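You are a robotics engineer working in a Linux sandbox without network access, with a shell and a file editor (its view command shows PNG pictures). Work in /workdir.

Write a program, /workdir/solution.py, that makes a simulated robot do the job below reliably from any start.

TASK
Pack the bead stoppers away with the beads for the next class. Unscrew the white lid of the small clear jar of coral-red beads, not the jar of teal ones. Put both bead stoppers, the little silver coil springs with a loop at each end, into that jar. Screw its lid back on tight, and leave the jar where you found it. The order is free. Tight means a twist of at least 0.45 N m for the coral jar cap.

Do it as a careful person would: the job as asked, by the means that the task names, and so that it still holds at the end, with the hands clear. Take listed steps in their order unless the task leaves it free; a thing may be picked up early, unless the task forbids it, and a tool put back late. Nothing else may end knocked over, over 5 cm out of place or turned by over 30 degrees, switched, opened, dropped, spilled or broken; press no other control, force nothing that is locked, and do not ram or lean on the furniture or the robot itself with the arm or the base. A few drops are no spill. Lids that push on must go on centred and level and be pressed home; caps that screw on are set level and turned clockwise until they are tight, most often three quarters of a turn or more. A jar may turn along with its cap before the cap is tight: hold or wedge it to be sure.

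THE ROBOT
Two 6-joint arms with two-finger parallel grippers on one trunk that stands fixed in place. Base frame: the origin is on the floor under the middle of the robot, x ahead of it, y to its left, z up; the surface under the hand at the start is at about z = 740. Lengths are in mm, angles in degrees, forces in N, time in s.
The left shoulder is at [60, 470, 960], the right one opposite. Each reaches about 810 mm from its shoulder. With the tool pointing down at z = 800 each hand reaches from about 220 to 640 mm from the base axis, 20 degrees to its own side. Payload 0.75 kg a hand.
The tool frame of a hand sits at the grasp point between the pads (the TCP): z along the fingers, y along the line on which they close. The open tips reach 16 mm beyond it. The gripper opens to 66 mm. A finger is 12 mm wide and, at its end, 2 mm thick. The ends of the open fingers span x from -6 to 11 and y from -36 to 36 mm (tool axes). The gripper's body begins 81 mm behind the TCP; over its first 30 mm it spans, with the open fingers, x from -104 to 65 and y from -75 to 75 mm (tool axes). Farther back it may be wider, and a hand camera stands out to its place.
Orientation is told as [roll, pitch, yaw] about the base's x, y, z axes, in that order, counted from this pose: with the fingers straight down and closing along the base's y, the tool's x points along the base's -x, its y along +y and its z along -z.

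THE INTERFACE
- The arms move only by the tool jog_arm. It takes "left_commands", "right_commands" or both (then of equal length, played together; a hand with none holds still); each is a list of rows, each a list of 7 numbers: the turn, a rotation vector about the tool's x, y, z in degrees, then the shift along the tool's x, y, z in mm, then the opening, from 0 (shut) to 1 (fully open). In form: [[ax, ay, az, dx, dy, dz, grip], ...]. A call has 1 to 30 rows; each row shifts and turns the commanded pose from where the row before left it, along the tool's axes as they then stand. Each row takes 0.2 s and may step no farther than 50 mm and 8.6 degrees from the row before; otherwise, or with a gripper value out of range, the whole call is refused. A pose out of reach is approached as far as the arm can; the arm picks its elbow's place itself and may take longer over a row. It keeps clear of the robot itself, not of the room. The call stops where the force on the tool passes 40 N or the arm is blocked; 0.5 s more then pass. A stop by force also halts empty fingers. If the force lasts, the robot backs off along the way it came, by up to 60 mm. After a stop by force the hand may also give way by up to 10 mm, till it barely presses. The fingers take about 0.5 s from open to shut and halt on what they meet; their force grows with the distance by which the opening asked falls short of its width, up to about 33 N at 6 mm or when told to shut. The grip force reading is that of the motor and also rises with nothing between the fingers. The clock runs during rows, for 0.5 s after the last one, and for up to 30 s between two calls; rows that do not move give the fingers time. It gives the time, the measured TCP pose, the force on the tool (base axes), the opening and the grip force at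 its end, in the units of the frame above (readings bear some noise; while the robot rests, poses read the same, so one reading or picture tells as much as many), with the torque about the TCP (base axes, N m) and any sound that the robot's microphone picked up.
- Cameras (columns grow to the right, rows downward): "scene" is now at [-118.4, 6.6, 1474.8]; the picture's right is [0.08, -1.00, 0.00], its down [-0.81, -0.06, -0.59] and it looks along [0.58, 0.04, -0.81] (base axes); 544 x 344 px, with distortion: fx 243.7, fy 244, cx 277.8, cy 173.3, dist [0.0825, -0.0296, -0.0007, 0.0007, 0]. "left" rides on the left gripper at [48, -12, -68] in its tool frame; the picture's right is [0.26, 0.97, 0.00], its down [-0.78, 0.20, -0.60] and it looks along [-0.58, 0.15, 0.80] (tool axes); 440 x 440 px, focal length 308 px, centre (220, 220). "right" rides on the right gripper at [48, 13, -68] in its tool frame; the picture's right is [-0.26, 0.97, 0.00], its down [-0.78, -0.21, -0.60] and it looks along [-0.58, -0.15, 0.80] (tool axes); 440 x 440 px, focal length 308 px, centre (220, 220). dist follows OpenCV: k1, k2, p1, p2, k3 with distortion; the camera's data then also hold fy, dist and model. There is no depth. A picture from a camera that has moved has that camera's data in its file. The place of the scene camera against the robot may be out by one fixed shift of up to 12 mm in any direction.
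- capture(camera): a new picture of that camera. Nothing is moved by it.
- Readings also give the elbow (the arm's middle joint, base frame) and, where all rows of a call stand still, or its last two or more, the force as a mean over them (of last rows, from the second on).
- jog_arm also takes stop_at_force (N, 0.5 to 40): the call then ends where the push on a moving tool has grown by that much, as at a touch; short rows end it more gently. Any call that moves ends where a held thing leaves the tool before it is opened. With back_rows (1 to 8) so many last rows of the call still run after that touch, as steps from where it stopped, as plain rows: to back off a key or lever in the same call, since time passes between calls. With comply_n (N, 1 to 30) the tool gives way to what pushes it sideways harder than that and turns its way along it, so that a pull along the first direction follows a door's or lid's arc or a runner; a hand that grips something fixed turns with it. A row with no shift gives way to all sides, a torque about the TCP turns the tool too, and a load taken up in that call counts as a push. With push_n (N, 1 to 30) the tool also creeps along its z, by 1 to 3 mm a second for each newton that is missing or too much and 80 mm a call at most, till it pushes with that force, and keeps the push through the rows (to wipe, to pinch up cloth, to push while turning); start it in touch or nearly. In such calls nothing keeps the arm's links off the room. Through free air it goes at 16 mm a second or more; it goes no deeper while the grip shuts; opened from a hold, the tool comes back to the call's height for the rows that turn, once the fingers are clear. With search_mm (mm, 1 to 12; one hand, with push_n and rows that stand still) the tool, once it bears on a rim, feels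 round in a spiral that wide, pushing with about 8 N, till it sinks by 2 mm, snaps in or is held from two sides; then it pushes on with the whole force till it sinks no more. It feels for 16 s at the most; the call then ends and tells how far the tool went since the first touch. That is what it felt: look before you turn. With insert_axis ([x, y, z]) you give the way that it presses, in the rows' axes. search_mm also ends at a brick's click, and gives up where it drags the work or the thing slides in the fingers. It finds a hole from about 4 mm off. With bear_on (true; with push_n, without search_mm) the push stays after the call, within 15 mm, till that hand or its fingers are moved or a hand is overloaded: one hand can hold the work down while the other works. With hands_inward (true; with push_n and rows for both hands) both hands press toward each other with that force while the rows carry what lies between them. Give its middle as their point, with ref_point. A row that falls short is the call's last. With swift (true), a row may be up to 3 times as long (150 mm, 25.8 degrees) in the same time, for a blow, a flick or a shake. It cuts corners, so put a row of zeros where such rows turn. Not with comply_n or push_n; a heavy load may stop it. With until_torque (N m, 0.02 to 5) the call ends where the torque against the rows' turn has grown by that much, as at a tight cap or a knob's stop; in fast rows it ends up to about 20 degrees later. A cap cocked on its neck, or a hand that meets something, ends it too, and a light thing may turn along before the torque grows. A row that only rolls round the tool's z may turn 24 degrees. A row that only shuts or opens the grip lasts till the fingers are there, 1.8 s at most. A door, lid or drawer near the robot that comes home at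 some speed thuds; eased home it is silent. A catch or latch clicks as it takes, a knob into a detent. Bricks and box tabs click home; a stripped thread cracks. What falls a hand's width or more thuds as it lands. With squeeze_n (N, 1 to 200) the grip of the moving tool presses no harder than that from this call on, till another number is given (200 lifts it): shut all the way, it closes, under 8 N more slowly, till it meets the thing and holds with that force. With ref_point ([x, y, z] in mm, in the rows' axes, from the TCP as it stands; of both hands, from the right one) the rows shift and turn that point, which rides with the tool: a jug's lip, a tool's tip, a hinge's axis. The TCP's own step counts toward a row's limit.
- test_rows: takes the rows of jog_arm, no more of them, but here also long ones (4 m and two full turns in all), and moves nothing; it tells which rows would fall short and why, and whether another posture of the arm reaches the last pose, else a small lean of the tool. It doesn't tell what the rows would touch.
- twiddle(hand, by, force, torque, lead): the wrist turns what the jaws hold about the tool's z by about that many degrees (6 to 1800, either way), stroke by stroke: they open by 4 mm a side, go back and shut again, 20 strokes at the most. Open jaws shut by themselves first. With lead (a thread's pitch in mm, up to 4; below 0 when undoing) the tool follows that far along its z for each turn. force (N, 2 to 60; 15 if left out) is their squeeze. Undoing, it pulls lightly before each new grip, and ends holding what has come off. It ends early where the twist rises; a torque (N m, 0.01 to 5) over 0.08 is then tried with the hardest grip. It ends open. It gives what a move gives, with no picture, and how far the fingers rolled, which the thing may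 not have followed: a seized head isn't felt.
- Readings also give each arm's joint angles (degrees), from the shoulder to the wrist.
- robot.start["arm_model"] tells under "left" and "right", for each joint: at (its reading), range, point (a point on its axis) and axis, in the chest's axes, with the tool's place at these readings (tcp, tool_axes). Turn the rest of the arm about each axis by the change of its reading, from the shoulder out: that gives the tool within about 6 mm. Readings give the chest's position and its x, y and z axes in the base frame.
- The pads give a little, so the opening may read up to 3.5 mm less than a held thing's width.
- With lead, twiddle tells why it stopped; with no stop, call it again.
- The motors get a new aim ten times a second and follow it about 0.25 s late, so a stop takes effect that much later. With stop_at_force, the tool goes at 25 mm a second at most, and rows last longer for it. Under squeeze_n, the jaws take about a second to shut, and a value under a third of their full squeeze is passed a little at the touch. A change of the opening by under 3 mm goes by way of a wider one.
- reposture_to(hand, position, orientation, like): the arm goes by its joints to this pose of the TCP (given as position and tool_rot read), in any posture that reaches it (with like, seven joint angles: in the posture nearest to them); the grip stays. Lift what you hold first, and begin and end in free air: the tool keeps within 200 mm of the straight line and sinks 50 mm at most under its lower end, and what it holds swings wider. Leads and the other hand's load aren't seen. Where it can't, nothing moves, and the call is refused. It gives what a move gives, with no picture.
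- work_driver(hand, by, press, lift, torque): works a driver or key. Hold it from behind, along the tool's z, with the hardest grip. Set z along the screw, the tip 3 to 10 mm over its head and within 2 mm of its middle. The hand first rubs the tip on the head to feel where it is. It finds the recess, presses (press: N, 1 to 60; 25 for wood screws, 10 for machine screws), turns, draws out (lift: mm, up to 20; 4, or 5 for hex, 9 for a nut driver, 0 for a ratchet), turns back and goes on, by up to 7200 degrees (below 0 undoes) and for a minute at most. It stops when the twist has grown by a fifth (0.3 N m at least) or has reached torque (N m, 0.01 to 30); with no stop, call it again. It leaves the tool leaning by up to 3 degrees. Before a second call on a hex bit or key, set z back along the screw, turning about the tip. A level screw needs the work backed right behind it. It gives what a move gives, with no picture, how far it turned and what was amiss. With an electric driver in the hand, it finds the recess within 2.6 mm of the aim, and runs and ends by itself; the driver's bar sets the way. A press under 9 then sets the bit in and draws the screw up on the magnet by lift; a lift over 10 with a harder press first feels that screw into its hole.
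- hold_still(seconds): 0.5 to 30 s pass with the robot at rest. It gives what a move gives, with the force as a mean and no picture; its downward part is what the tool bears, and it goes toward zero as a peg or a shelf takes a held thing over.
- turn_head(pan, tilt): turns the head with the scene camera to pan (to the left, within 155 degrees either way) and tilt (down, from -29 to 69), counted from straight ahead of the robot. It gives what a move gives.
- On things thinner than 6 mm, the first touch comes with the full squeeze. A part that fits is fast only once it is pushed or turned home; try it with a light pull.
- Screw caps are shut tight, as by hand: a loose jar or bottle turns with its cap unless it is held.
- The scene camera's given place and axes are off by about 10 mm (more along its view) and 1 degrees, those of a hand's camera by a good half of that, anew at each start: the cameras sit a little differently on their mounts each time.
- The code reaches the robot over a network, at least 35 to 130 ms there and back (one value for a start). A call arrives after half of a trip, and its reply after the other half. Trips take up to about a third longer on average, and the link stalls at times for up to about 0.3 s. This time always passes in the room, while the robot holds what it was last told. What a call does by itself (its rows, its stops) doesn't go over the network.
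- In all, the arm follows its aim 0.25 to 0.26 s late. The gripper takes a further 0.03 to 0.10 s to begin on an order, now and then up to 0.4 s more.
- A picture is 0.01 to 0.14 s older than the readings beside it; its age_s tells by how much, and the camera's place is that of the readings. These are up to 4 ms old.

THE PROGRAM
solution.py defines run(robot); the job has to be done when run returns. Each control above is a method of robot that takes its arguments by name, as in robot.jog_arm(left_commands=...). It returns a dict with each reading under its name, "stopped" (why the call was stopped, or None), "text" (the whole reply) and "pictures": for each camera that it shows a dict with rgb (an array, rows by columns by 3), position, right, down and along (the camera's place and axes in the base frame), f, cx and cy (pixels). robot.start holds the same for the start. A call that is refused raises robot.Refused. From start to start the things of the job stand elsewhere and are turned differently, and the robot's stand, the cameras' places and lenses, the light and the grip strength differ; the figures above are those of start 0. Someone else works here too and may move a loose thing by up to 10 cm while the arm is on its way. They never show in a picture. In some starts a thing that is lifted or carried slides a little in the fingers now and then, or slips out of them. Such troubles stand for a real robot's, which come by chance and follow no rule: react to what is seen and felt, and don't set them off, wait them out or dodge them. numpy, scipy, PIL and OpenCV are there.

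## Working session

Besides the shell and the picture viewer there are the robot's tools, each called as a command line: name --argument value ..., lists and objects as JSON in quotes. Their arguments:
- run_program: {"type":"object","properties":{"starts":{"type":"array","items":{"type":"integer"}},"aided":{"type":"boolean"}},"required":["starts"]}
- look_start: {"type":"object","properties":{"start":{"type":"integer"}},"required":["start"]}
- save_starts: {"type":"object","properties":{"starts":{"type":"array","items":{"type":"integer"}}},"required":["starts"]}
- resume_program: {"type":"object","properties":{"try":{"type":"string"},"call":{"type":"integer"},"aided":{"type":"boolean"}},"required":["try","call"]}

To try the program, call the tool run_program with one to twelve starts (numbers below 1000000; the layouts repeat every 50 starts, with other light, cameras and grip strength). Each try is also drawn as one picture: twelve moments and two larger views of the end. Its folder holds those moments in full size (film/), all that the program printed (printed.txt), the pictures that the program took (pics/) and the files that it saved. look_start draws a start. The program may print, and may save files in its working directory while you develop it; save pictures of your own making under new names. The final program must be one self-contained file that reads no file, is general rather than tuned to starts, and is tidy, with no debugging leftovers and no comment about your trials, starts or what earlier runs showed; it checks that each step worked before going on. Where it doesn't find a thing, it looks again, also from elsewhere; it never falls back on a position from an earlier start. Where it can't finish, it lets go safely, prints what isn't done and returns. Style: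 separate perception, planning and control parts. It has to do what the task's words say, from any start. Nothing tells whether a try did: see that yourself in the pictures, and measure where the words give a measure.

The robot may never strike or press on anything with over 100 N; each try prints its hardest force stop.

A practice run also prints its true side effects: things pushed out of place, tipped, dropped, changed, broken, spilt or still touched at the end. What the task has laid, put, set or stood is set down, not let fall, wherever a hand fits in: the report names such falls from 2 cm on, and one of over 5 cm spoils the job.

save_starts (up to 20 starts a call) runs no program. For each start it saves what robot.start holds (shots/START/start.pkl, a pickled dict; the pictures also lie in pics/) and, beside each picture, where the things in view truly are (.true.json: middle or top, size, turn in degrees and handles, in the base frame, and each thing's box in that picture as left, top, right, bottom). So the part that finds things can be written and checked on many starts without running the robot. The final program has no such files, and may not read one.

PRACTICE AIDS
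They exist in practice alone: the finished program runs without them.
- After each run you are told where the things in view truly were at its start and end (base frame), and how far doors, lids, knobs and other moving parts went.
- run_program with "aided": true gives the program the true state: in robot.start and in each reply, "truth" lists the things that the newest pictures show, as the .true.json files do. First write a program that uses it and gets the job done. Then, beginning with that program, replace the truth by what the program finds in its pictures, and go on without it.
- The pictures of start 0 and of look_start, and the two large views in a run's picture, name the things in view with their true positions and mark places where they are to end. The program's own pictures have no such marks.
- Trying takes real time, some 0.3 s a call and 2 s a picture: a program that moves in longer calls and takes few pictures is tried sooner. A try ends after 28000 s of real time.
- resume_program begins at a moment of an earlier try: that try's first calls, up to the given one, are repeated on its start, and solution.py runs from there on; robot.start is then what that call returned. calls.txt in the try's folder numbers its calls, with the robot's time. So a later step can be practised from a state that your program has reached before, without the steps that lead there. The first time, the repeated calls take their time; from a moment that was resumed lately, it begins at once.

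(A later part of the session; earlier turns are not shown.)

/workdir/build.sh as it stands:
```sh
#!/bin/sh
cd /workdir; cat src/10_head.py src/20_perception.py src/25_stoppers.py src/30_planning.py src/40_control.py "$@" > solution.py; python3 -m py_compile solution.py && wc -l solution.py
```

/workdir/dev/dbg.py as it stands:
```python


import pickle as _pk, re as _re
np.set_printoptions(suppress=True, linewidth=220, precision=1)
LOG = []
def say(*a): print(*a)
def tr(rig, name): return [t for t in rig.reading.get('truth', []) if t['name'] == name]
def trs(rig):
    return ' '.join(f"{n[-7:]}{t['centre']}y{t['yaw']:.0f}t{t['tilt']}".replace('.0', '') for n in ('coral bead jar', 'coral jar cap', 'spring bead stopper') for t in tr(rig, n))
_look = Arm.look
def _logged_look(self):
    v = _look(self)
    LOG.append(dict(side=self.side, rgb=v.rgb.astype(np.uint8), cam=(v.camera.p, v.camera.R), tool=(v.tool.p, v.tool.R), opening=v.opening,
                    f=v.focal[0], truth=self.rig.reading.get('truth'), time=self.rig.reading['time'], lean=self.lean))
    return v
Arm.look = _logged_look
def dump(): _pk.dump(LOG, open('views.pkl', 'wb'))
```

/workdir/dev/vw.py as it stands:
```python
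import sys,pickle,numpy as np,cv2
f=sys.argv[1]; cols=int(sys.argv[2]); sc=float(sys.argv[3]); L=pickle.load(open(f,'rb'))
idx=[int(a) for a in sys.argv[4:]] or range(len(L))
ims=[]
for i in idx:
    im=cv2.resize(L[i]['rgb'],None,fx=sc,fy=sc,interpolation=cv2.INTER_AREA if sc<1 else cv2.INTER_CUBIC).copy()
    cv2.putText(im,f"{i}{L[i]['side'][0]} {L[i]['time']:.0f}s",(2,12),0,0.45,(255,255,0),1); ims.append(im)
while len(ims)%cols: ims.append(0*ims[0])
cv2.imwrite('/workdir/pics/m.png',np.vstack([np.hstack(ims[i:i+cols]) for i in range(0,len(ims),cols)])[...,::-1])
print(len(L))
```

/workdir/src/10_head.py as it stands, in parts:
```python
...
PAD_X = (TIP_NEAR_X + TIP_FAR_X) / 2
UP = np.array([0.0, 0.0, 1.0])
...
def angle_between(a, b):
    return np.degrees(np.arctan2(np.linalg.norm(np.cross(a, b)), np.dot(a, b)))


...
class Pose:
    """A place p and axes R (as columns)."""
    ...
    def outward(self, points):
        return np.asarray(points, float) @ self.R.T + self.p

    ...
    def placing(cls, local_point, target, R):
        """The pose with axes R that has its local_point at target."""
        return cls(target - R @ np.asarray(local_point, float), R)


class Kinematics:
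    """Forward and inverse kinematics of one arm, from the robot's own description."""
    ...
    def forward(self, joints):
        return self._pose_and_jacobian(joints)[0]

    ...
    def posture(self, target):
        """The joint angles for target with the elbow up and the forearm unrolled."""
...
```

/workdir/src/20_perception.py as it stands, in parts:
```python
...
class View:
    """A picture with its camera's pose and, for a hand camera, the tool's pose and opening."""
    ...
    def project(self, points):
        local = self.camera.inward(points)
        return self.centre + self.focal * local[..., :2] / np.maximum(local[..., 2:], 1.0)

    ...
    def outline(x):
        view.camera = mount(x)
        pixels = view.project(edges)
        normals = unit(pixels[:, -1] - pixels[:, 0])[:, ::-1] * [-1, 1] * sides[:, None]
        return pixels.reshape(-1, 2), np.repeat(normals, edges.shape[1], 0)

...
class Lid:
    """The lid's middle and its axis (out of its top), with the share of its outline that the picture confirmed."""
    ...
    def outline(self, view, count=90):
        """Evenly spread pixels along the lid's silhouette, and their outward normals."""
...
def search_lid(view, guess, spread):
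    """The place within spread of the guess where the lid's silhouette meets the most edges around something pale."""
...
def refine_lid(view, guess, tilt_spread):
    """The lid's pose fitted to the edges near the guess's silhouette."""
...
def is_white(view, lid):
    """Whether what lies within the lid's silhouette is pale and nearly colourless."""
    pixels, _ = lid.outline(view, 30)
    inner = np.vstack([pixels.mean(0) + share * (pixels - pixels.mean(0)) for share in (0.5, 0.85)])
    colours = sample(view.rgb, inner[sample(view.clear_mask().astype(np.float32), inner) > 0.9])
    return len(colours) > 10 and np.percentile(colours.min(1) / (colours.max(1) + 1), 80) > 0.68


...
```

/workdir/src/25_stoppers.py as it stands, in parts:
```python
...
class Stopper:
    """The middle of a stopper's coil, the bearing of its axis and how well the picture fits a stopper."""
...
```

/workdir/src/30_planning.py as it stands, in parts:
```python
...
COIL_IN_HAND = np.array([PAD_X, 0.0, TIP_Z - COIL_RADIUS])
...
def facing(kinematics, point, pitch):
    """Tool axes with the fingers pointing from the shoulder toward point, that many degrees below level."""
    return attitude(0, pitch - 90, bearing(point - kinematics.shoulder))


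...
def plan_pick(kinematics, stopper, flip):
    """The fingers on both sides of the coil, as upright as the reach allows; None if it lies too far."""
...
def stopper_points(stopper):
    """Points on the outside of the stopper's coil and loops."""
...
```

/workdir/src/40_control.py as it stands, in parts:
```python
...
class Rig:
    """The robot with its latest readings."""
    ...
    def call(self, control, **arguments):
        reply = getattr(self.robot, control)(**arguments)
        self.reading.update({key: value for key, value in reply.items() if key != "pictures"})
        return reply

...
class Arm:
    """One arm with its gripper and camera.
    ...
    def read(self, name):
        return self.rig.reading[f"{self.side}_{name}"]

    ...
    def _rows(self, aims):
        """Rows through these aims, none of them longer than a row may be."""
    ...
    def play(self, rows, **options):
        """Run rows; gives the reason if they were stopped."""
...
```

View /workdir/pics/m.png

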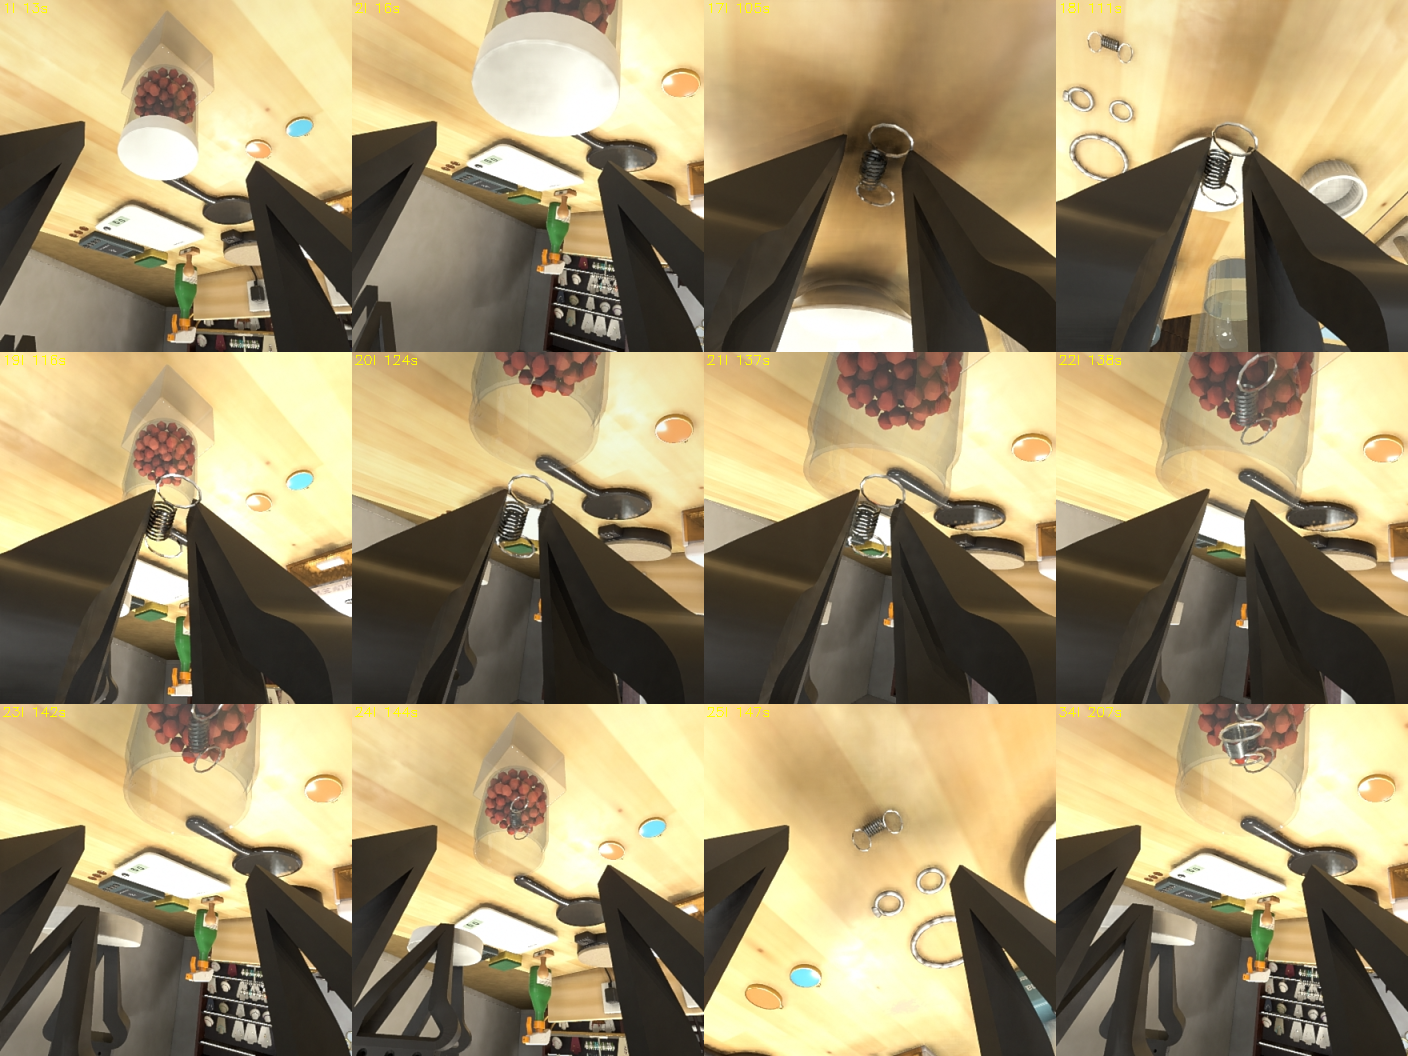

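```bash
cd /workdir && cat > dev/lib.py <<'E'
import sys,pickle,json,time,glob
exec(''.join(open('/workdir/src/'+f).read() for f in ('10_head.py','20_perception.py','25_stoppers.py','30_planning.py')))
np.set_printoptions(suppress=True,linewidth=200,precision=1)
def load(run):
    V=[]
    for l in pickle.load(open(glob.glob(f'/workdir/runs/{run}/views.pkl')[0],'rb')):
        v=View(dict(rgb=l['rgb'],f=l['f'],cx=220,cy=220),Pose(*l['cam']),Pose(*l['tool']),l['opening']); v.l=l; V.append(v)
    return V
def true(v,name): return [t for t in (v.l['truth'] or []) if t['name']==name]
def circle(c,r,n=60):
    a=np.linspace(0,2*np.pi,n,endpoint=False); return c+r*np.c_[np.cos(a),np.sin(a),0*a]
def pic(v,pts=(),sc=2,crop=None):
    im=cv2.resize(v.rgb.astype(np.uint8),None,fx=sc,fy=sc,interpolation=cv2.INTER_CUBIC)
    for P,col in zip(pts,[(0,160,0),(0,0,255),(255,0,255),(0,200,200)]*3):
        for u in np.atleast_2d(v.project(P)): cv2.circle(im,tuple(np.round((u+.5)*sc-.5).astype(int)),1,col,-1)
    return im if crop is None else im[int(crop[1]*sc):int(crop[3]*sc),int(crop[0]*sc):int(crop[2]*sc)]
def show(ims,cols):
    ims=list(ims)
    while len(ims)%cols: ims.append(0*ims[0])
    cv2.imwrite('/workdir/pics/m.png',np.vstack([np.hstack(ims[i:i+cols]) for i in range(0,len(ims),cols)])[...,::-1])
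E
cat > dev/t1.py <<'E'
from lib import *
V=load('008_start0'); J=np.array([350,-150,869.5]); m=J+[-1.9,-2.8,6.6+2.5]
S=Stopper(COIL_IN_HAND,0,1); P=stopper_points(S)
show([pic(V[i],[circle(m,25),V[i].tool.outward(P*[1,-1,1])],2,(80,0,340,280)) for i in (20,21,23,31,32,34)],3)
for i in (2,20,21,23,31,32,34): print(i,V[i].tool.p,V[i].tool.R[:,2]*57.3,[t['centre'] for t in true(V[i],'spring bead stopper')])
E
cd dev; python3 t1.py
```

```text
2 [ 344.5 -152.9  917.2] [ 13.4 -29.7 -47.1] [[439.0, 37.0, 745.0]]
20 [ 348.2 -151.3  921. ] [ 14.  -29.9 -46.8] [[354.0, -157.0, 906.0]]
21 [ 349.9 -153.7  895.5] [ 14.2 -30.9 -46.1] [[356.0, -159.0, 881.0]]
23 [ 343.8 -151.5  916. ] [ 13.3 -29.1 -47.5] [[353.0, -148.0, 831.0]]
31 [ 347.1 -151.3  918.3] [ 13.8 -29.8 -47. ] [[353.0, -148.0, 831.0], [357.0, -156.0, 900.0]]
32 [ 351.1 -152.4  894.4] [ 14.3 -30.4 -46.4] [[352.0, -148.0, 831.0], [361.0, -158.0, 877.0]]
34 [ 344.2 -149.1  916.7] [ 13.4 -28.9 -47.6] [[352.0, -149.0, 831.0], [345.0, -146.0, 845.0]]
```

View /workdir/pics/m.png

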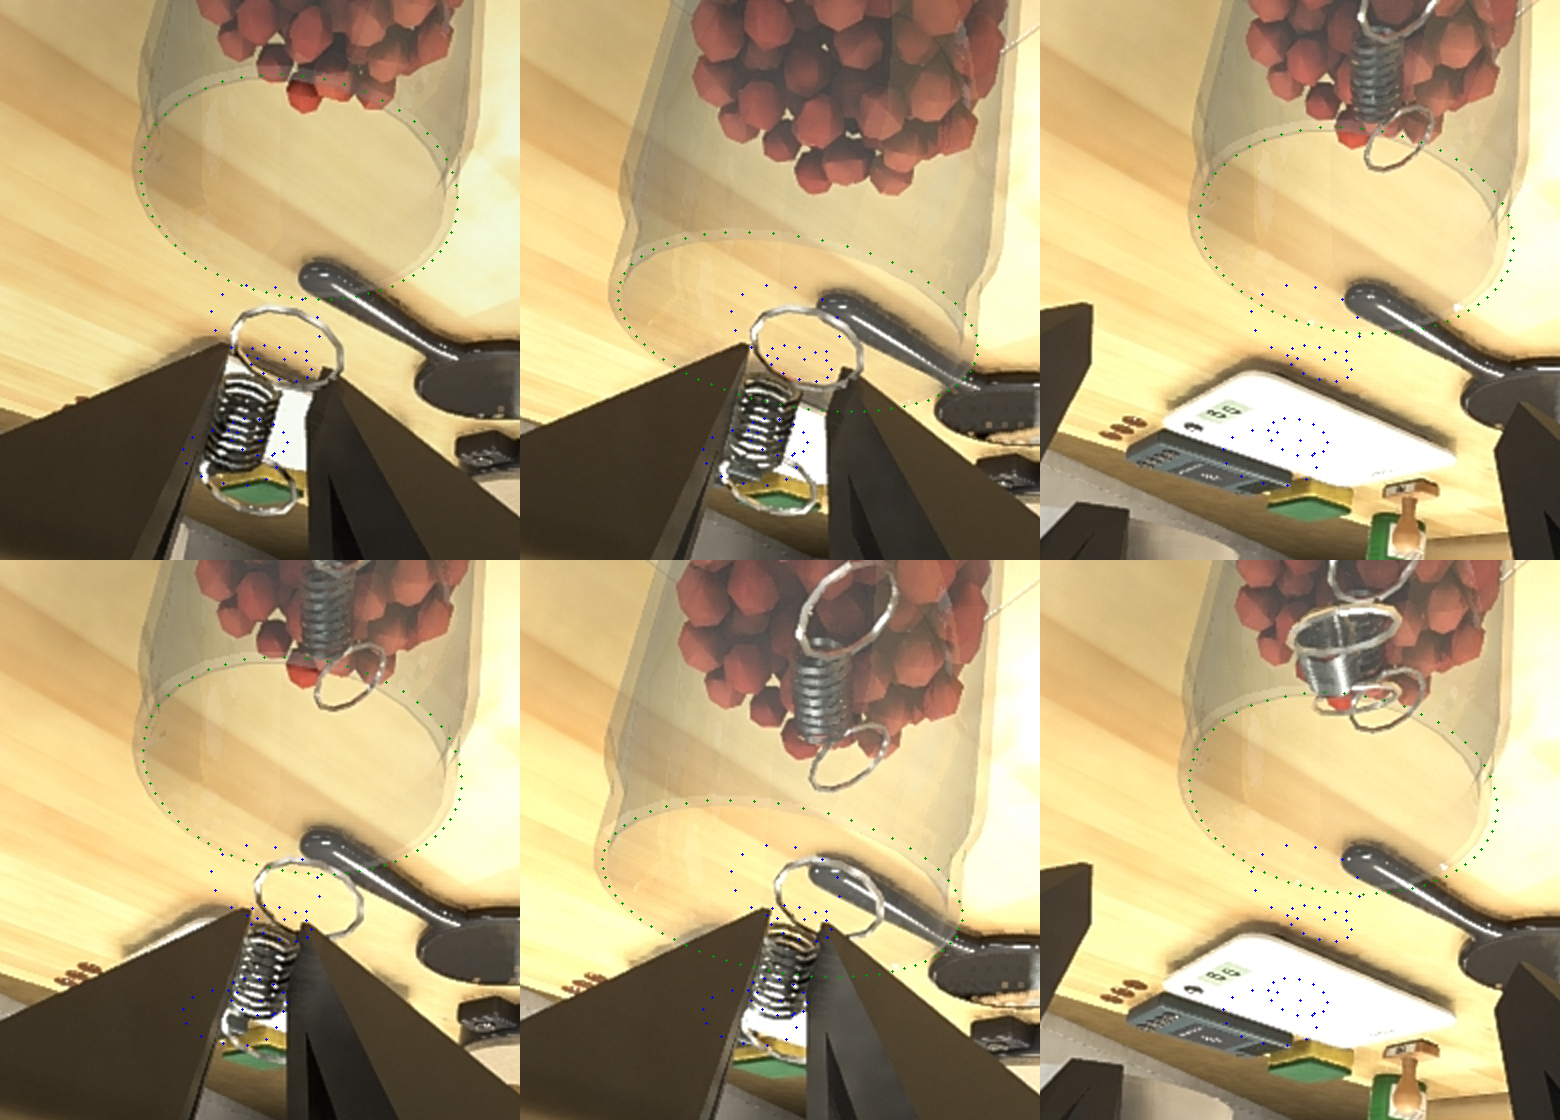

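```bash
cd /workdir && cat >> dev/dbg.py <<'E'
CALLS=[]
_call=Rig.call
def _logged_call(self,control,**a):
    r=_call(self,control,**a)
    if control!='capture': CALLS.append(dict(control=control,args=a,reply={k:v for k,v in r.items() if k not in('pictures','truth')}))
    return r
Rig.call=_logged_call
def dump(): _pk.dump(LOG, open('views.pkl', 'wb')); _pk.dump(CALLS, open('calls.pkl', 'wb'))
E
cat > dev/exp3.py <<'E'


def run(robot):
    try: exp(robot)
    finally: dump()
def exp(robot):
    rig=Rig(robot); L=Arm(rig,'left'); K=L.kinematics; rng=np.random.default_rng(1); out=[]
    def go(qs):
        L.play(L._rows([K.forward(q) for q in qs])); out.append((rig.reading['time'],np.array(qs),L.joints,np.array(L.read('joint angles'))[K.moving]))
    def wait(q,s):
        rig.call('hold_still',seconds=s); out.append((rig.reading['time'],np.array([q]),L.joints,np.array(L.read('joint angles'))[K.moving]))
    q=L.joints
    for goal in (K.posture(Pose([380,-130,950],facing(K,np.array([380,-130,0]),55))),K.posture(Pose([300,0,900],facing(K,np.array([300,0,0]),90)))):
        go([q+(goal-q)*s for s in np.linspace(0,1,20)[1:]]); q=goal
        for s in (1,2,4): wait(q,s)
        for k in range(36):
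            n=goal+rng.uniform(-1,1,6)*np.array([.6,2.2,1.4,1,1,.6]); m=(1,1,3,6)[k%4]
            go([n]*m); q=n
            if k%6==5: wait(q,1); wait(q,4)
    _pk.dump(out,open('out.pkl','wb'))
    far=K.posture(Pose([450,-200,950],facing(K,np.array([450,-200,0]),25)))
    go([q+(far-q)*s for s in np.linspace(0,1,20)[1:]])
    for k in range(5):
        r=rig.call('jog_arm',left_commands=[[0,0,0,0,0,6,1]]*2+[[0,0,0,0,0,0,1]]*2); say(r['time'],r['stopped'],L.joints,[l for l in r['text'].split('\n') if not l.startswith(('left_','right_','chest','head','time'))])
    say(list(r))
E
./build.sh dev/dbg.py dev/exp3.py
```

```text
800 solution.py
```

run_program --starts '[8,3]' --aided true

```text
start 8: the program ran to its end; ended at 193 s after 110 calls; force stops 0; side effects: none; picture: runs/009_start8/film.png
truly, at the start (base frame, mm): coral bead jar middle [450.0, -200.0, 836.0], turned -90.0 degrees; spring bead stopper middle [368.0, 5.0, 745.0], turned -147.0 degrees; spring bead stopper middle [539.0, 114.0, 745.0], turned -126.0 degrees; coral jar cap middle [450.0, -200.0, 869.0], turned -90.0 degrees; acrylic block middle [450.0, -200.0, 770.0], turned -90.0 degrees
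truly, at the end (base frame, mm): coral bead jar middle [450.0, -200.0, 836.0], turned -90.0 degrees; spring bead stopper middle [368.0, 5.0, 745.0], turned -147.0 degrees; spring bead stopper middle [539.0, 114.0, 745.0], turned -126.0 degrees; coral jar cap middle [450.0, -200.0, 869.0], turned -90.0 degrees; acrylic block middle [450.0, -200.0, 770.0], turned -90.0 degrees; oval resin pendant middle [630.0, -220.0, 742.0], turned -90.0 degrees; round resin pendant middle [630.0, -160.0, 742.0], turned -90.0 degrees; silver signet ring middle [600.0, -40.0, 744.0], turned -90.0 degrees; silver band ring middle [600.0, 0.0, 742.0], turned -90.0 degrees; silver bangle middle [670.0, -20.0, 743.0], turned -90.0 degrees; hand mirror middle [685.0, -365.0, 746.0], turned 0.0 degrees; tool drawer middle [504.0, 42.0, 637.0], slid to 0.0 (shut 0.0, open 340.0); repair dish middle [640.0, 110.0, 752.0], turned -90.0 degrees; packing drawer middle [504.0, -487.0, 637.0], slid to 0.0 (shut 0.0, open 340.0); lamp timer key middle [860.0, -210.0, 826.0], slid to -0.0 (shut 0.0, open 2.0); cleaner start key middle [764.0, 44.0, 783.0], slid to -0.0 (shut 0.0, open 2.0)
truly, parts that move: tool drawer slides from 0 (shut) to 340 (open) mm: 0 at the start, 0 to 0 on the way, 0 at the end; cleaner start key slides from 0 (shut) to 2 (open) mm: -0 at the start, -0 to -0 on the way, -0 at the end; packing drawer slides from 0 (shut) to 340 (open) mm: 0 at the start, 0 to 0 on the way, 0 at the end; lamp timer key slides from 0 (shut) to 2 (open) mm: -0 at the start, -0 to -0 on the way, -0 at the end
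189.6 None [59.9 68.6 17.6  0.2 28.7 -0.3] ['left hand out of reach, approached as far as the arm can: row 2 (row 2: joint 2 at its end (1 is at the shoulder); short by 5.0 mm and 0.0 degrees)', "left joints allow a turn about the tool's z of: [170.0, -170.0]"]
190.4 None [59.9 70.  15.   0.2 30.  -0.3] ['left hand out of reach, approached as far as the arm can: row 1 (row 1: joint 2 at its end (1 is at the shoulder); short by 5.0 mm and 0.0 degrees)', "left joints allow a turn about the tool's z of: [170.0, -170.0]"]
191.2 None [59.9 70.6 13.8  0.2 30.5 -0.3] ['left hand out of reach, approached as far as the arm can: row 1 (row 1: joint 2 at its end (1 is at the shoulder); short by 6.0 mm and 0.0 degrees)', "left joints allow a turn about the tool's z of: [170.0, -170.0]"]
191.9 None [59.8 70.7 13.9  0.3 30.4 -0.4] ['left hand out of reach, approached as far as the arm can: row 1 (row 1: joint 2 at its end (1 is at the shoulder); short by 5.0 mm and 0.0 degrees)', "left joints allow a turn about the tool's z of: [170.0, -170.0]"]
192.8 None [59.8 71.9 11.4  0.3 31.5 -0.4] ['left hand out of reach, approached as far as the arm can: row 1 (row 1: joint 2 at its end (1 is at the shoulder); short by 6.0 mm and 0.0 degrees)', "left joints allow a turn about the tool's z of: [170.0, -170.0]"]
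['stopped', 'text', 'time', 'left_position', 'left_tool_rot', 'left_ft_force', 'left_ft_torque', 'left_opening', 'left_grip_force', 'left_joint angles', 'left_elbow', 'left hand out of reach, approached as far as the arm can', 'right_position', 'right_tool_rot', 'right_ft_force', 'right_ft_torque', 'right_opening', 'right_grip_force', 'right_joint angles', 'right_elbow', "left joints allow a turn about the tool's z of", 'chest position', 'chest axes', 'head pan, tilt', 'truth', 'pictures']

start 3: the program ran to its end; ended at 191 s after 110 calls; force stops 1, the hardest at 40 N; side effects: none; picture: runs/009_start3/film.png
truly, at the start (base frame, mm): coral bead jar middle [350.0, -150.0, 836.0], turned -90.0 degrees; spring bead stopper middle [283.0, 146.0, 745.0], turned -80.0 degrees; spring bead stopper middle [382.0, 174.0, 745.0], turned -154.0 degrees; coral jar cap middle [350.0, -150.0, 869.0], turned -90.0 degrees; acrylic block middle [350.0, -150.0, 770.0], turned -90.0 degrees; silver band ring middle [500.0, 50.0, 742.0], turned -90.0 degrees; repair dish middle [540.0, 160.0, 752.0], turned -90.0 degrees; round resin pendant middle [530.0, -110.0, 742.0], turned -90.0 degrees; oval resin pendant middle [530.0, -170.0, 742.0], turned -90.0 degrees; silver signet ring middle [500.0, 10.0, 744.0], turned -90.0 degrees; bead dish middle [515.0, 310.0, 757.0], turned -90.0 degrees; silver bangle middle [570.0, 30.0, 743.0], turned -90.0 degrees; teal jar cap middle [600.0, 350.0, 809.0], turned -90.0 degrees; cleaner start key middle [664.0, 94.0, 783.0], slid to -0.0 (shut 0.0, open 2.0)
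truly, at the end (base frame, mm): coral bead jar middle [350.0, -150.0, 836.0], turned -90.0 degrees; spring bead stopper middle [283.0, 146.0, 745.0], turned -80.0 degrees; spring bead stopper middle [382.0, 174.0, 745.0], turned -154.0 degrees; coral jar cap middle [350.0, -150.0, 869.0], turned -90.0 degrees; oval resin pendant middle [530.0, -170.0, 742.0], turned -90.0 degrees; acrylic block middle [350.0, -150.0, 770.0], turned -90.0 degrees; round resin pendant middle [530.0, -110.0, 742.0], turned -90.0 degrees; hand mirror middle [585.0, -315.0, 746.0], turned 0.0 degrees; silver signet ring middle [500.0, 10.0, 744.0], turned -90.0 degrees; lamp timer key middle [760.0, -160.0, 826.0], slid to -0.0 (shut 0.0, open 2.0); silver bangle middle [570.0, 30.0, 743.0], turned -90.0 degrees; silver band ring middle [500.0, 50.0, 742.0], turned -90.0 degrees; lamp tray middle [765.0, -160.0, 759.0], slid to 0.0 (shut 0.0, open 100.0); resin curing lamp middle [800.0, -160.0, 782.0], turned -90.0 degrees; turntable key middle [736.0, -390.0, 763.0], slid to -0.0 (shut 0.0, open 2.0); cleaner start key middle [664.0, 94.0, 783.0], slid to -0.0 (shut 0.0, open 2.0)
truly, parts that move: cleaner start key slides from 0 (shut) to 2 (open) mm: -0 at the start, -0 to -0 on the way, -0 at the end; lamp timer key slides from 0 (shut) to 2 (open) mm: -0 at the start, -0 to -0 on the way, -0 at the end; cleaner lid turns from 0 (shut) to 100 (open) degrees: -0 at the start, -0 to -0 on the way, -0 at the end; lamp tray slides from 0 (shut) to 100 (open) mm: 0 at the start, 0 to 0 on the way, 0 at the end; turntable key slides from 0 (shut) to 2 (open) mm: -0 at the start, -0 to -0 on the way, -0 at the end
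187.2 None [59.4 66.2 22.3 -1.7 27.9  2.3] ["left joints allow a turn about the tool's z of: [170.0, -170.0]", 'stops so far: 1, the hardest at 40 N']
188.2 None [59.3 69.9 15.7 -1.  30.9  1.8] ['left hand out of reach, approached as far as the arm can: row 2 (row 2: joint 2 at its end (1 is at the shoulder); short by 5.0 mm and 0.0 degrees)', "left joints allow a turn about the tool's z of: [170.0, -170.0]", 'stops so far: 1, the hardest at 40 N']
188.9 None [59.3 70.8 14.5 -0.9 31.5  1.7] ['left hand out of reach, approached as far as the arm can: row 1 (row 1: joint 2 at its end (1 is at the shoulder); short by 6.0 mm and 0.0 degrees)', "left joints allow a turn about the tool's z of: [170.0, -170.0]", 'stops so far: 1, the hardest at 40 N']
189.7 None [59.3 71.5 14.  -0.8 31.6  1.7] ['left hand out of reach, approached as far as the arm can: row 1 (row 1: joint 2 at its end (1 is at the shoulder); short by 5.0 mm and 0.0 degrees)', "left joints allow a turn about the tool's z of: [170.0, -170.0]", 'stops so far: 1, the hardest at 40 N']
190.5 None [59.3 71.5 14.5 -1.8 31.2  2.6] ['left hand out of reach, approached as far as the arm can: row 1 (row 1: joint 2 at its end (1 is at the shoulder); short by 5.0 mm and 0.0 degrees)', "left joints allow a turn about the tool's z of: [170.0, -170.0]", 'stops so far: 1, the hardest at 40 N']
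['stopped', 'text', 'time', 'left_position', 'left_tool_rot', 'left_ft_force', 'left_ft_torque', 'left_opening', 'left_grip_force', 'left_joint angles', 'left_elbow', 'left hand out of reach, approached as far as the arm can', 'right_position', 'right_tool_rot', 'right_ft_force', 'right_ft_torque', 'right_opening', 'right_grip_force', 'right_joint angles', 'right_elbow', "left joints allow a turn about the tool's z of", 'chest position', 'chest axes', 'head pan, tilt', 'stops so far', 'truth', 'pictures']
```

```bash
cd /workdir && cat > dev/t2.py <<'E'
from lib import *
st=pickle.load(open('../shots/8/start.pkl','rb')); k=Kinematics(st,'left'); print(k.limits.tolist(),k.shoulder,k.arm_length)
for s in (8,3):
    O=pickle.load(open(f'../runs/009_start{s}/out.pkl','rb')); C=pickle.load(open(f'../runs/009_start{s}/calls.pkl','rb'))
    print('start',s)
    for (t,qs,q,raw),c in list(zip(O,C))[:(30 if s==8 else 0)]:
        print(round(t,1),len(qs) if c['control']=='jog_arm' else 'w',(qs[-1]-O[0][1][-1]).round(2)[1:3],np.array2string(q-qs[-1],precision=2),np.array2string(raw-q,precision=1),c['reply']['left_ft_force'])
    for i,c in enumerate(C):
        if c['reply']['stopped']: print(i,c['reply']['stopped'],c['reply']['left_joint angles'],c['reply']['left_ft_force'],C[i-1]['reply']['left_joint angles'],C[i-1]['reply']['left_ft_force'])
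    print(O[0][1][-1],O[60][1][-1])
E
cd dev; python3 t2.py
```

```text
[[-175.0, 175.0], [-104.0, 70.0], [2.0, 178.0], [-175.0, 175.0], [-105.0, 126.0], [-175.0, 175.0]] [ 59.9 470.1 959.9] 605.8136982176165
start 8
4.5 19 [0. 0.] [-0.03 -0.48  0.33 -0.27  0.55  0.47] [ 0.  -0.1  0.   0.1  0.  -0. ] [-13.0, 25.7, -2.8]
6.1 w [0. 0.] [-0.06 -0.37  0.18 -0.18  0.49  0.32] [ 0.   0.   0.1 -0.  -0.   0. ] [-14.6, 26.7, -3.8]
8.7 w [0. 0.] [-0.04 -0.33  0.08 -0.12  0.45  0.22] [ 0.  -0.   0.1 -0.1  0.   0.1] [-10.9, 21.0, -2.2]
13.3 w [0. 0.] [-0.01 -0.17 -0.2  -0.15  0.47  0.26] [ 0.1 -0.1  0.1 -0.1 -0.1  0.1] [-8.7, 14.2, -0.4]
14.1 1 [ 2. -1.] [ 0.   -0.1  -0.37 -0.16  0.75 -0.04] [ 0.1 -0.  -0.  -0.  -0.   0.1] [-14.9, 27.4, -3.7]
14.9 1 [-0.4  0.1] [-0.04  2.32 -0.59 -0.17  0.02  0.31] [-0.1 -0.1  0.1  0.1 -0.1 -0.1] [17.2, -31.7, 0.1]
16.1 3 [ 1.3 -0.6] [ 0.27  0.73 -0.05 -0.3   0.83  0.08] [ 0.  -0.1  0.2 -0.  -0.1 -0. ] [-6.1, 9.8, -3.1]
17.9 6 [-1.1  0.7] [ 0.14  2.59 -1.01 -0.01  0.8  -0.07] [-0.   0.  -0.1  0.  -0.  -0.1] [7.9, -16.1, -3.1]
18.7 1 [1.  0.1] [-0.21  0.59 -0.56 -0.11  0.94  0.14] [ 0.  -0.   0.1  0.1 -0.1 -0.1] [-1.9, 2.5, 0.8]
19.5 1 [-1.7  0.3] [ 0.15  2.98 -0.95 -0.06  0.88 -0.02] [ 0.  -0.  -0.1  0.   0.1 -0. ] [-1.3, 1.0, -9.2]
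21.1 w [-1.7  0.3] [ 0.12  2.86 -1.11  0.08  1.06 -0.13] [ 0.  -0.  -0.  -0.  -0.   0.1] [-0.4, -1.2, -7.1]
25.6 w [-1.7  0.3] [ 0.07  2.76 -1.49  0.1   1.24 -0.18] [-0.  -0.   0.1 -0.1 -0.   0.1] [6.2, -13.5, -3.0]
26.9 3 [ 0.1 -0.1] [-0.    0.94 -0.97  0.11  0.94  0.06] [ 0.  -0.1  0.1 -0.  -0.1 -0. ] [-2.3, 5.8, -1.5]
28.6 6 [-1.1  0.9] [-0.03  2.05 -1.48 -0.22  1.11  0.06] [-0.  -0.   0.2 -0.  -0.2  0.1] [14.5, -27.0, 3.7]
29.4 1 [1.4 0.5] [ 0.23  0.22 -1.11 -0.1   0.87 -0.02] [-0.   0.  -0.1 -0.1  0.   0.1] [-16.5, 29.1, -4.8]
30.2 1 [-1.8  1. ] [ 0.14  3.1  -1.83 -0.16  0.81  0.4 ] [ 0.   0.  -0.  -0.1 -0.   0.1] [12.9, -23.3, -0.7]
31.4 3 [-2.2  0.4] [ 0.06  2.74 -1.38  0.14  1.03  0.12] [-0.  -0.1  0.2  0.  -0.  -0. ] [15.8, -29.9, 2.5]
33.2 6 [0.6 0.8] [ 0.05 -0.15 -0.85  0.24  0.62 -0.29] [-0.  -0.  -0.1 -0.1  0.  -0. ] [-0.5, -1.8, 4.7]
34.8 w [0.6 0.8] [ 0.01  0.03 -1.15  0.26  0.85 -0.33] [ 0.  -0.1  0.2 -0.1 -0.2 -0. ] [-1.2, -0.5, 4.8]
39.4 w [0.6 0.8] [-0.01 -0.04 -0.72  0.27  0.6  -0.35] [ 0.   0.1 -0.1 -0.   0.1  0. ] [-1.8, 2.3, 2.2]
40.4 1 [-0.3  0.2] [-0.09  1.04 -1.07 -0.02  0.88  0.2 ] [-0.  -0.   0.2  0.1 -0.1 -0.1] [-4.3, 10.0, -2.9]
41.3 1 [1.7 0.5] [-0.   -0.39 -0.35 -0.13  0.15  0.12] [-0.  -0.1  0.2 -0.1 -0.2  0.1] [-7.3, 16.4, -0.3]
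42.5 3 [-1.9  0.9] [ 0.05  2.48 -0.77 -0.06  0.64  0.19] [ 0.  -0.1  0.2 -0.1 -0.1 -0. ] [8.7, -15.3, -3.0]
44.3 6 [-1.4 -0.3] [ 0.18  1.9  -1.43  0.08  1.31 -0.02] [-0.  -0.   0.2  0.  -0.1 -0. ] [-5.3, 9.8, -6.7]
45.2 1 [ 0.6 -0.3] [ 0.24  0.18 -1.46 -0.34  0.82  0.18] [ 0.  -0.   0.1  0.1 -0.1 -0.1] [-14.4, 23.5, -4.2]
46.1 1 [0.6 0.9] [-0.16  0.63 -1.83  0.09  1.26  0.16] [-0.  -0.   0.1  0.  -0.1 -0.1] [7.1, -11.4, 6.7]
47.7 w [0.6 0.9] [-0.15  0.61 -1.43  0.1   0.88 -0.01] [-0. -0. -0.  0. -0.  0.] [7.2, -10.6, 5.3]
52.3 w [0.6 0.9] [-0.12  0.66 -1.31  0.15  0.91 -0.1 ] [ 0.1 -0.1  0.1 -0.  -0.   0.1] [5.4, -8.6, 3.6]
53.5 3 [-1.1 -0.7] [-0.21  2.39 -1.34  0.25  1.34  0.03] [-0.  -0.1  0.1 -0.  -0.1  0. ] [-2.5, 6.4, -6.2]
55.3 6 [-1.6 -0.3] [ 0.13  2.81 -1.74 -0.31  1.38  0.3 ] [ 0.  -0.   0.1 -0.  -0.2  0.1] [3.4, -8.0, -4.7]
[61.9 49.  40.6  0.  55.4 -0. ] [62.5 37.9 61.4  0.2 78.5 -0.3]
start 3
8 stopped in row 1 (left hand): the force on the tool passed its limit at 40 N (the readings are from after the stop) (hand on the other arm); the commanded pose is now the measured one [58.7, 44.8, 0.0, 42.6, -0.3, 58.9, 4.6] [-2.0, 4.8, -1.2] [58.7, 44.6, 0.0, 42.9, 0.1, 58.9, 4.4] [9.4, 2.2, 12.3]
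[61.9 49.  40.7 -0.  55.3 -0. ] [62.5 37.9 61.5  0.2 78.4 -0.3]
```

```bash
cd /workdir && cat > dev/t3.py <<'E'
from lib import *
st=pickle.load(open('../shots/8/start.pkl','rb')); k=Kinematics(st,'left')
import collections
print(sorted(collections.Counter(tuple(np.round([t for t in json.load(open(f'../shots/{s}/pics/000_scene.true.json'))['things'] if t['name']=='coral jar cap'][0]['centre'][:2]).tolist()) for s in range(40)).items()))
for J in ([450,-200],[400,-200],[450,-150],[400,-150]):
  J=np.array([*J,869.5])
  for pitch,z,under in ((0,3,39),(0,9,39),(0,9,32),(5,9,39),(10,9,39),(10,9,45),(15,9,50),(25,3,39)):
    P=Pose.placing([PAD_X,0,z],J-UP*under,facing(k,J,pitch)); print(J[:2],pitch,z,under,k.posture(P)[[1,2,4]], (P.outward([[-104,0,-81],[-104,0,-111]])[:,2]).round())
for r in (500,550,590,636,680):
    S=Stopper(k.shoulder*[1,1,0]+[r*.6,-r*.8,744.7],0,1); P=plan_pick(k,S,0); print(r,k.posture(P),angle_between(P.R[:,2],-UP))
E
cd dev; python3 t3.py
```

```text
[((350.0, -200.0), 3), ((350.0, -150.0), 6), ((350.0, -100.0), 3), ((400.0, -200.0), 4), ((400.0, -150.0), 8), ((400.0, -100.0), 5), ((450.0, -200.0), 6), ((450.0, -150.0), 4), ((450.0, -100.0), 1)]
[ 450. -200.] 0 3 39 [ 76.9  40.3 -27.1] [937. 937.]
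[ 450. -200.] 0 9 39 [ 74.9  44.4 -29.3] [937. 937.]
[ 450. -200.] 0 9 32 [ 73.8  45.4 -29.2] [944. 944.]
[ 450. -200.] 5 9 39 [ 72.3  46.2 -23.4] [945. 947.]
[ 450. -200.] 10 9 39 [ 70.3  46.5 -16.8] [951. 956.]
[ 450. -200.] 10 9 45 [ 71.2  45.9 -17.1] [945. 950.]
[ 450. -200.] 15 9 50 [ 70.6  44.5 -10.1] [946. 954.]
[ 450. -200.] 25 3 39 [71.6 33.8  9.7] [963. 975.]
[ 400. -200.] 0 3 39 [ 70.3  54.5 -34.8] [937. 937.]
[ 400. -200.] 0 9 39 [ 69.   57.4 -36.4] [937. 937.]
[ 400. -200.] 0 9 32 [ 68.   58.2 -36.1] [944. 944.]
[ 400. -200.] 5 9 39 [ 66.5  58.8 -30.3] [945. 947.]
[ 400. -200.] 10 9 39 [ 64.5  59.1 -23.6] [951. 956.]
[ 400. -200.] 10 9 45 [ 65.3  58.6 -23.9] [945. 950.]
[ 400. -200.] 15 9 50 [ 64.4  57.7 -17.1] [946. 954.]
[ 400. -200.] 25 3 39 [63.4 50.7  1. ] [963. 975.]
[ 450. -150.] 0 3 39 [ 66.5  63.2 -39.6] [937. 937.]
[ 450. -150.] 0 9 39 [ 65.5  65.6 -41. ] [937. 937.]
[ 450. -150.] 0 9 32 [ 64.4  66.3 -40.6] [944. 944.]
[ 450. -150.] 5 9 39 [ 62.9  66.8 -34.7] [945. 947.]
[ 450. -150.] 10 9 39 [ 60.8  67.2 -28. ] [951. 956.]
[ 450. -150.] 10 9 45 [ 61.7  66.7 -28.4] [945. 950.]
[ 450. -150.] 15 9 50 [ 60.7  65.9 -21.5] [946. 954.]
[ 450. -150.] 25 3 39 [58.9 60.2 -4. ] [963. 975.]
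[ 400. -150.] 0 3 39 [ 62.3  72.9 -45.3] [937. 937.]
[ 400. -150.] 0 9 39 [ 61.5  75.1 -46.5] [937. 937.]
[ 400. -150.] 0 9 32 [ 60.4  75.7 -46. ] [944. 944.]
[ 400. -150.] 5 9 39 [ 58.9  76.2 -40. ] [945. 947.]
[ 400. -150.] 10 9 39 [ 56.7  76.5 -33.2] [951. 956.]
[ 400. -150.] 10 9 45 [ 57.6  76.1 -33.6] [945. 950.]
[ 400. -150.] 15 9 50 [ 56.4  75.5 -26.8] [946. 954.]
[ 400. -150.] 25 3 39 [53.9 70.7 -9.5] [963. 975.]
500 [  53.4   45.    80.5   -0.    54.5 -126.6] 0.0
550 [  53.4   54.3   61.5   -0.    64.1 -126.7] 0.0
590 [  53.3   65.5   38.8   -0.    75.7 -126.7] 0.0
636 [  53.3   68.4   33.7   -0.1   66.8 -126.2] 10.999999999999998
680 [  53.3   69.4   34.7   -0.2   51.9 -124.2] 24.000000000000004
```

```bash
cd /workdir && python3 - <<'E'
import json
T=json.load(open('shots/8/pics/000_scene.true.json'))['things']
for t in T:
    if any(k in t['name'] for k in('block','coral','stopper')): print(t)
E
python3 - <<'E'
import pickle,numpy as np
np.set_printoptions(suppress=True,linewidth=200,precision=1)
for s in (8,3):
    C=pickle.load(open(f'/workdir/runs/009_start{s}/calls.pkl','rb'))
    F=np.array([np.linalg.norm(c['reply']['left_ft_force']) for c in C]); E=np.array([c['reply']['left_joint angles'][3] for c in C])
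    print(s,np.sort(F[:52])[-6:],np.sort(F[54:104])[-6:],E[[10,60]],F[-6:],E[-6:])
E
```

```text
{'name': 'coral bead jar', 'centre': [450.0, -200.0, 836.0], 'size': [56.0, 56.0, 72.0], 'yaw': -90.0, 'tilt': 0, 'foot_top_z': [800.0, 872.0], 'box': [251, 137, 267, 151]}
{'name': 'spring bead stopper', 'centre': [368.0, 5.0, 745.0], 'size': [36.0, 16.0, 10.0], 'yaw': -147.0, 'tilt': 0, 'foot_top_z': [740.0, 750.0]}
{'name': 'spring bead stopper', 'centre': [539.0, 114.0, 745.0], 'size': [36.0, 16.0, 10.0], 'yaw': -126.0, 'tilt': 0, 'foot_top_z': [740.0, 750.0]}
{'name': 'coral jar cap', 'centre': [450.0, -200.0, 869.0], 'size': [57.0, 57.0, 11.0], 'yaw': -90.0, 'tilt': 0, 'foot_top_z': [864.0, 875.0], 'box': [250, 126, 266, 141]}
{'name': 'acrylic block', 'centre': [450.0, -200.0, 770.0], 'size': [60.0, 60.0, 60.0], 'yaw': -90.0, 'tilt': 0, 'foot_top_z': [740.0, 800.0], 'box': [250, 144, 270, 165]}
8 [33.7 33.8 33.9 35.8 36.1 36.4] [24.7 25.  25.5 25.5 26.4 26.6] [39.8 62.2] [24.3 21.2 16.6 11.  10.8  7.8] [28.5 17.5 15.8 14.2 14.  13.1]
3 [33.9 34.4 35.3 36.  37.7 37.8] [21.6 21.7 21.8 21.8 21.9 24.5] [41.5 63.3] [27.9 15.5 12.1  8.2  2.4  2.8] [36.3 22.3 14.5 13.7 12.5 13.4]
```

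```bash
cd /workdir && python3 dev/vw.py runs/008_start0/views.pkl 3 1 6 36 38 40 42 41
```

```text
43
```

View /workdir/pics/m.png

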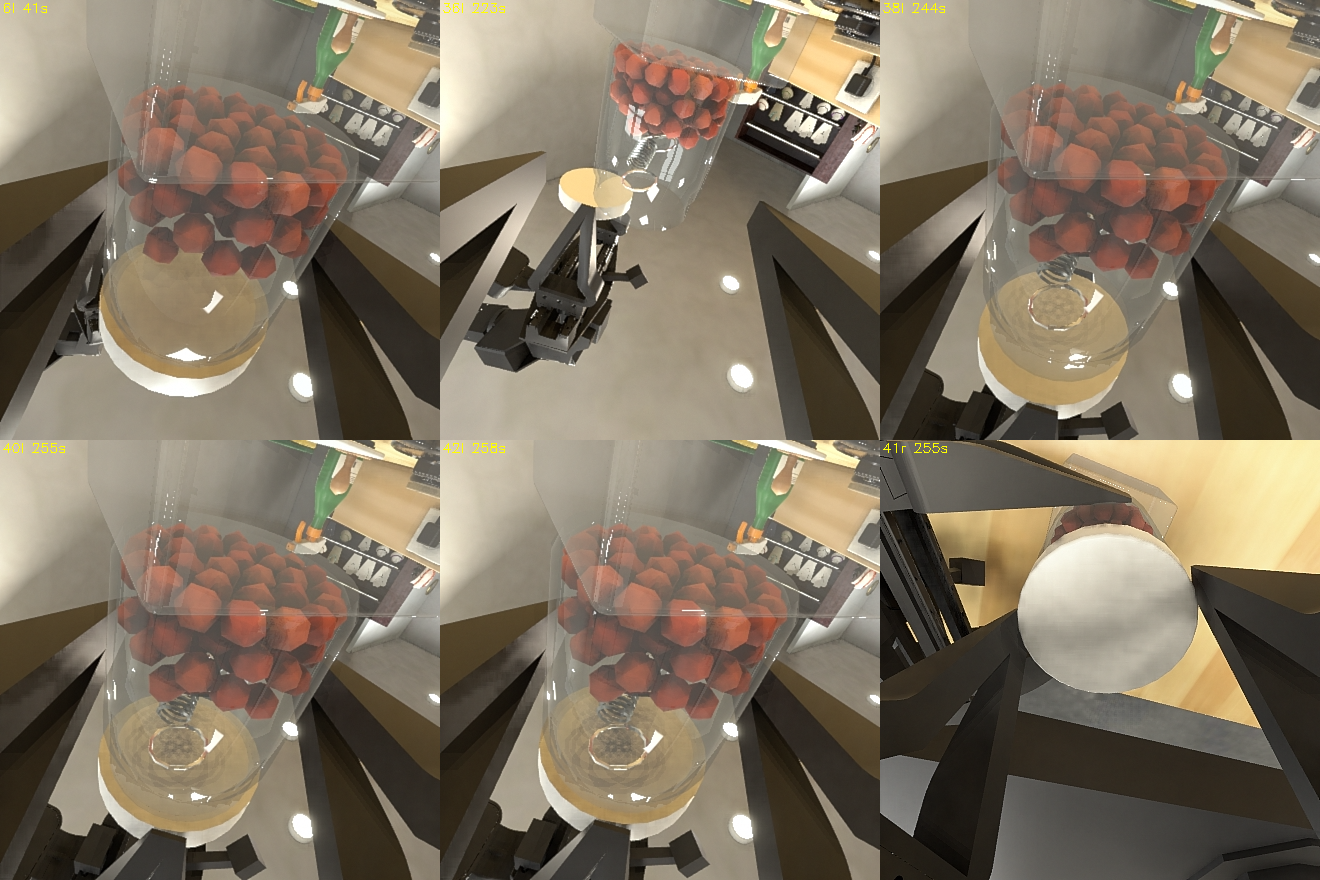

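```bash
cd /workdir && cat > dev/t4.py <<'E'
from lib import *
V=load('008_start0'); J=np.array([350,-150,869.5])+[3.1,4.9,9.6]; ims=[]
for i,h in ((5,0),(6,0),(11,20),(38,21),(39,14),(40,9),(42,3.5)):
    v=V[i]; g=Lid(J+UP*h); l=search_lid(v,g,6); l2=refine_lid(v,refine_lid(v,l,5),5)
    l3=refine_lid(v,refine_lid(v,g,1),1)
    print(i,l.centre-J,l2.centre-J,l2.axis*57.3,round(l2.support,2),is_white(v,l2),'|',l3.centre-J,l3.axis*57.3,round(l3.support,2),np.array(true(v,'coral jar cap')[0]['centre'])-[350,-150,869.5])
    im=pic(v,[],2)
    for u in l2.outline(v)[0]: cv2.circle(im,tuple(np.round((u+.5)*2-.5).astype(int)),1,(0,200,0),-1)
    ims.append(im[400:880,140:620])
show(ims[1:],3)
E
cd dev; python3 t4.py
```

```text
5 [0.3 0.6 0.5] [ 0.2  0.2 -0.5] [ 0.   0.3 57.3] 0.79 True | [ 0.2  0.2 -0.5] [ 0.4  0.4 57.3] 0.78 [ 0.   0.  -0.5]
6 [ 0. -0.  0.] [-0.  -0.1 -0.5] [-0.4 -0.2 57.3] 0.74 True | [-0.  -0.1 -0.5] [-0.4 -0.1 57.3] 0.76 [ 0.   0.  -0.5]
11 [ 1.2 -0.6 20.8] [ 0.5 -0.1 19.5] [ 0.4  0.5 57.3] 0.87 True | [ 0.5 -0.1 19.5] [ 0.2  0.4 57.3] 0.86 [ 0.   0.  19.5]
38 [-0.1 -1.8 21.6] [-0.  -1.7 20.9] [ 0.6  0.1 57.3] 0.82 True | [-0.  -1.7 20.9] [ 0.6  0.2 57.3] 0.82 [ 0.  -2.  21.5]
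39 [ 0.3 -0.2 15.1] [ 0.2 -0.2 14.2] [ 0.3  0.1 57.3] 0.82 True | [ 0.2 -0.2 14.2] [ 0.3  0.1 57.3] 0.82 [ 0.   0.  14.5]
40 [-0.1 -0.7  9.3] [-0.2 -0.3  9. ] [ 0.1  0.  57.3] 0.78 True | [-0.2 -0.3  9. ] [ 0.2  0.  57.3] 0.78 [-1.   0.   9.5]
42 [-0.2 -3.  -3. ] [-1.  -0.8 -6.3] [-2.7 -0.2 57.2] 0.57 True | [-1.2 -0.5  3.5] [ 0.1 -0.8 57.3] 0.7 [-2.  -1.   3.5]
```

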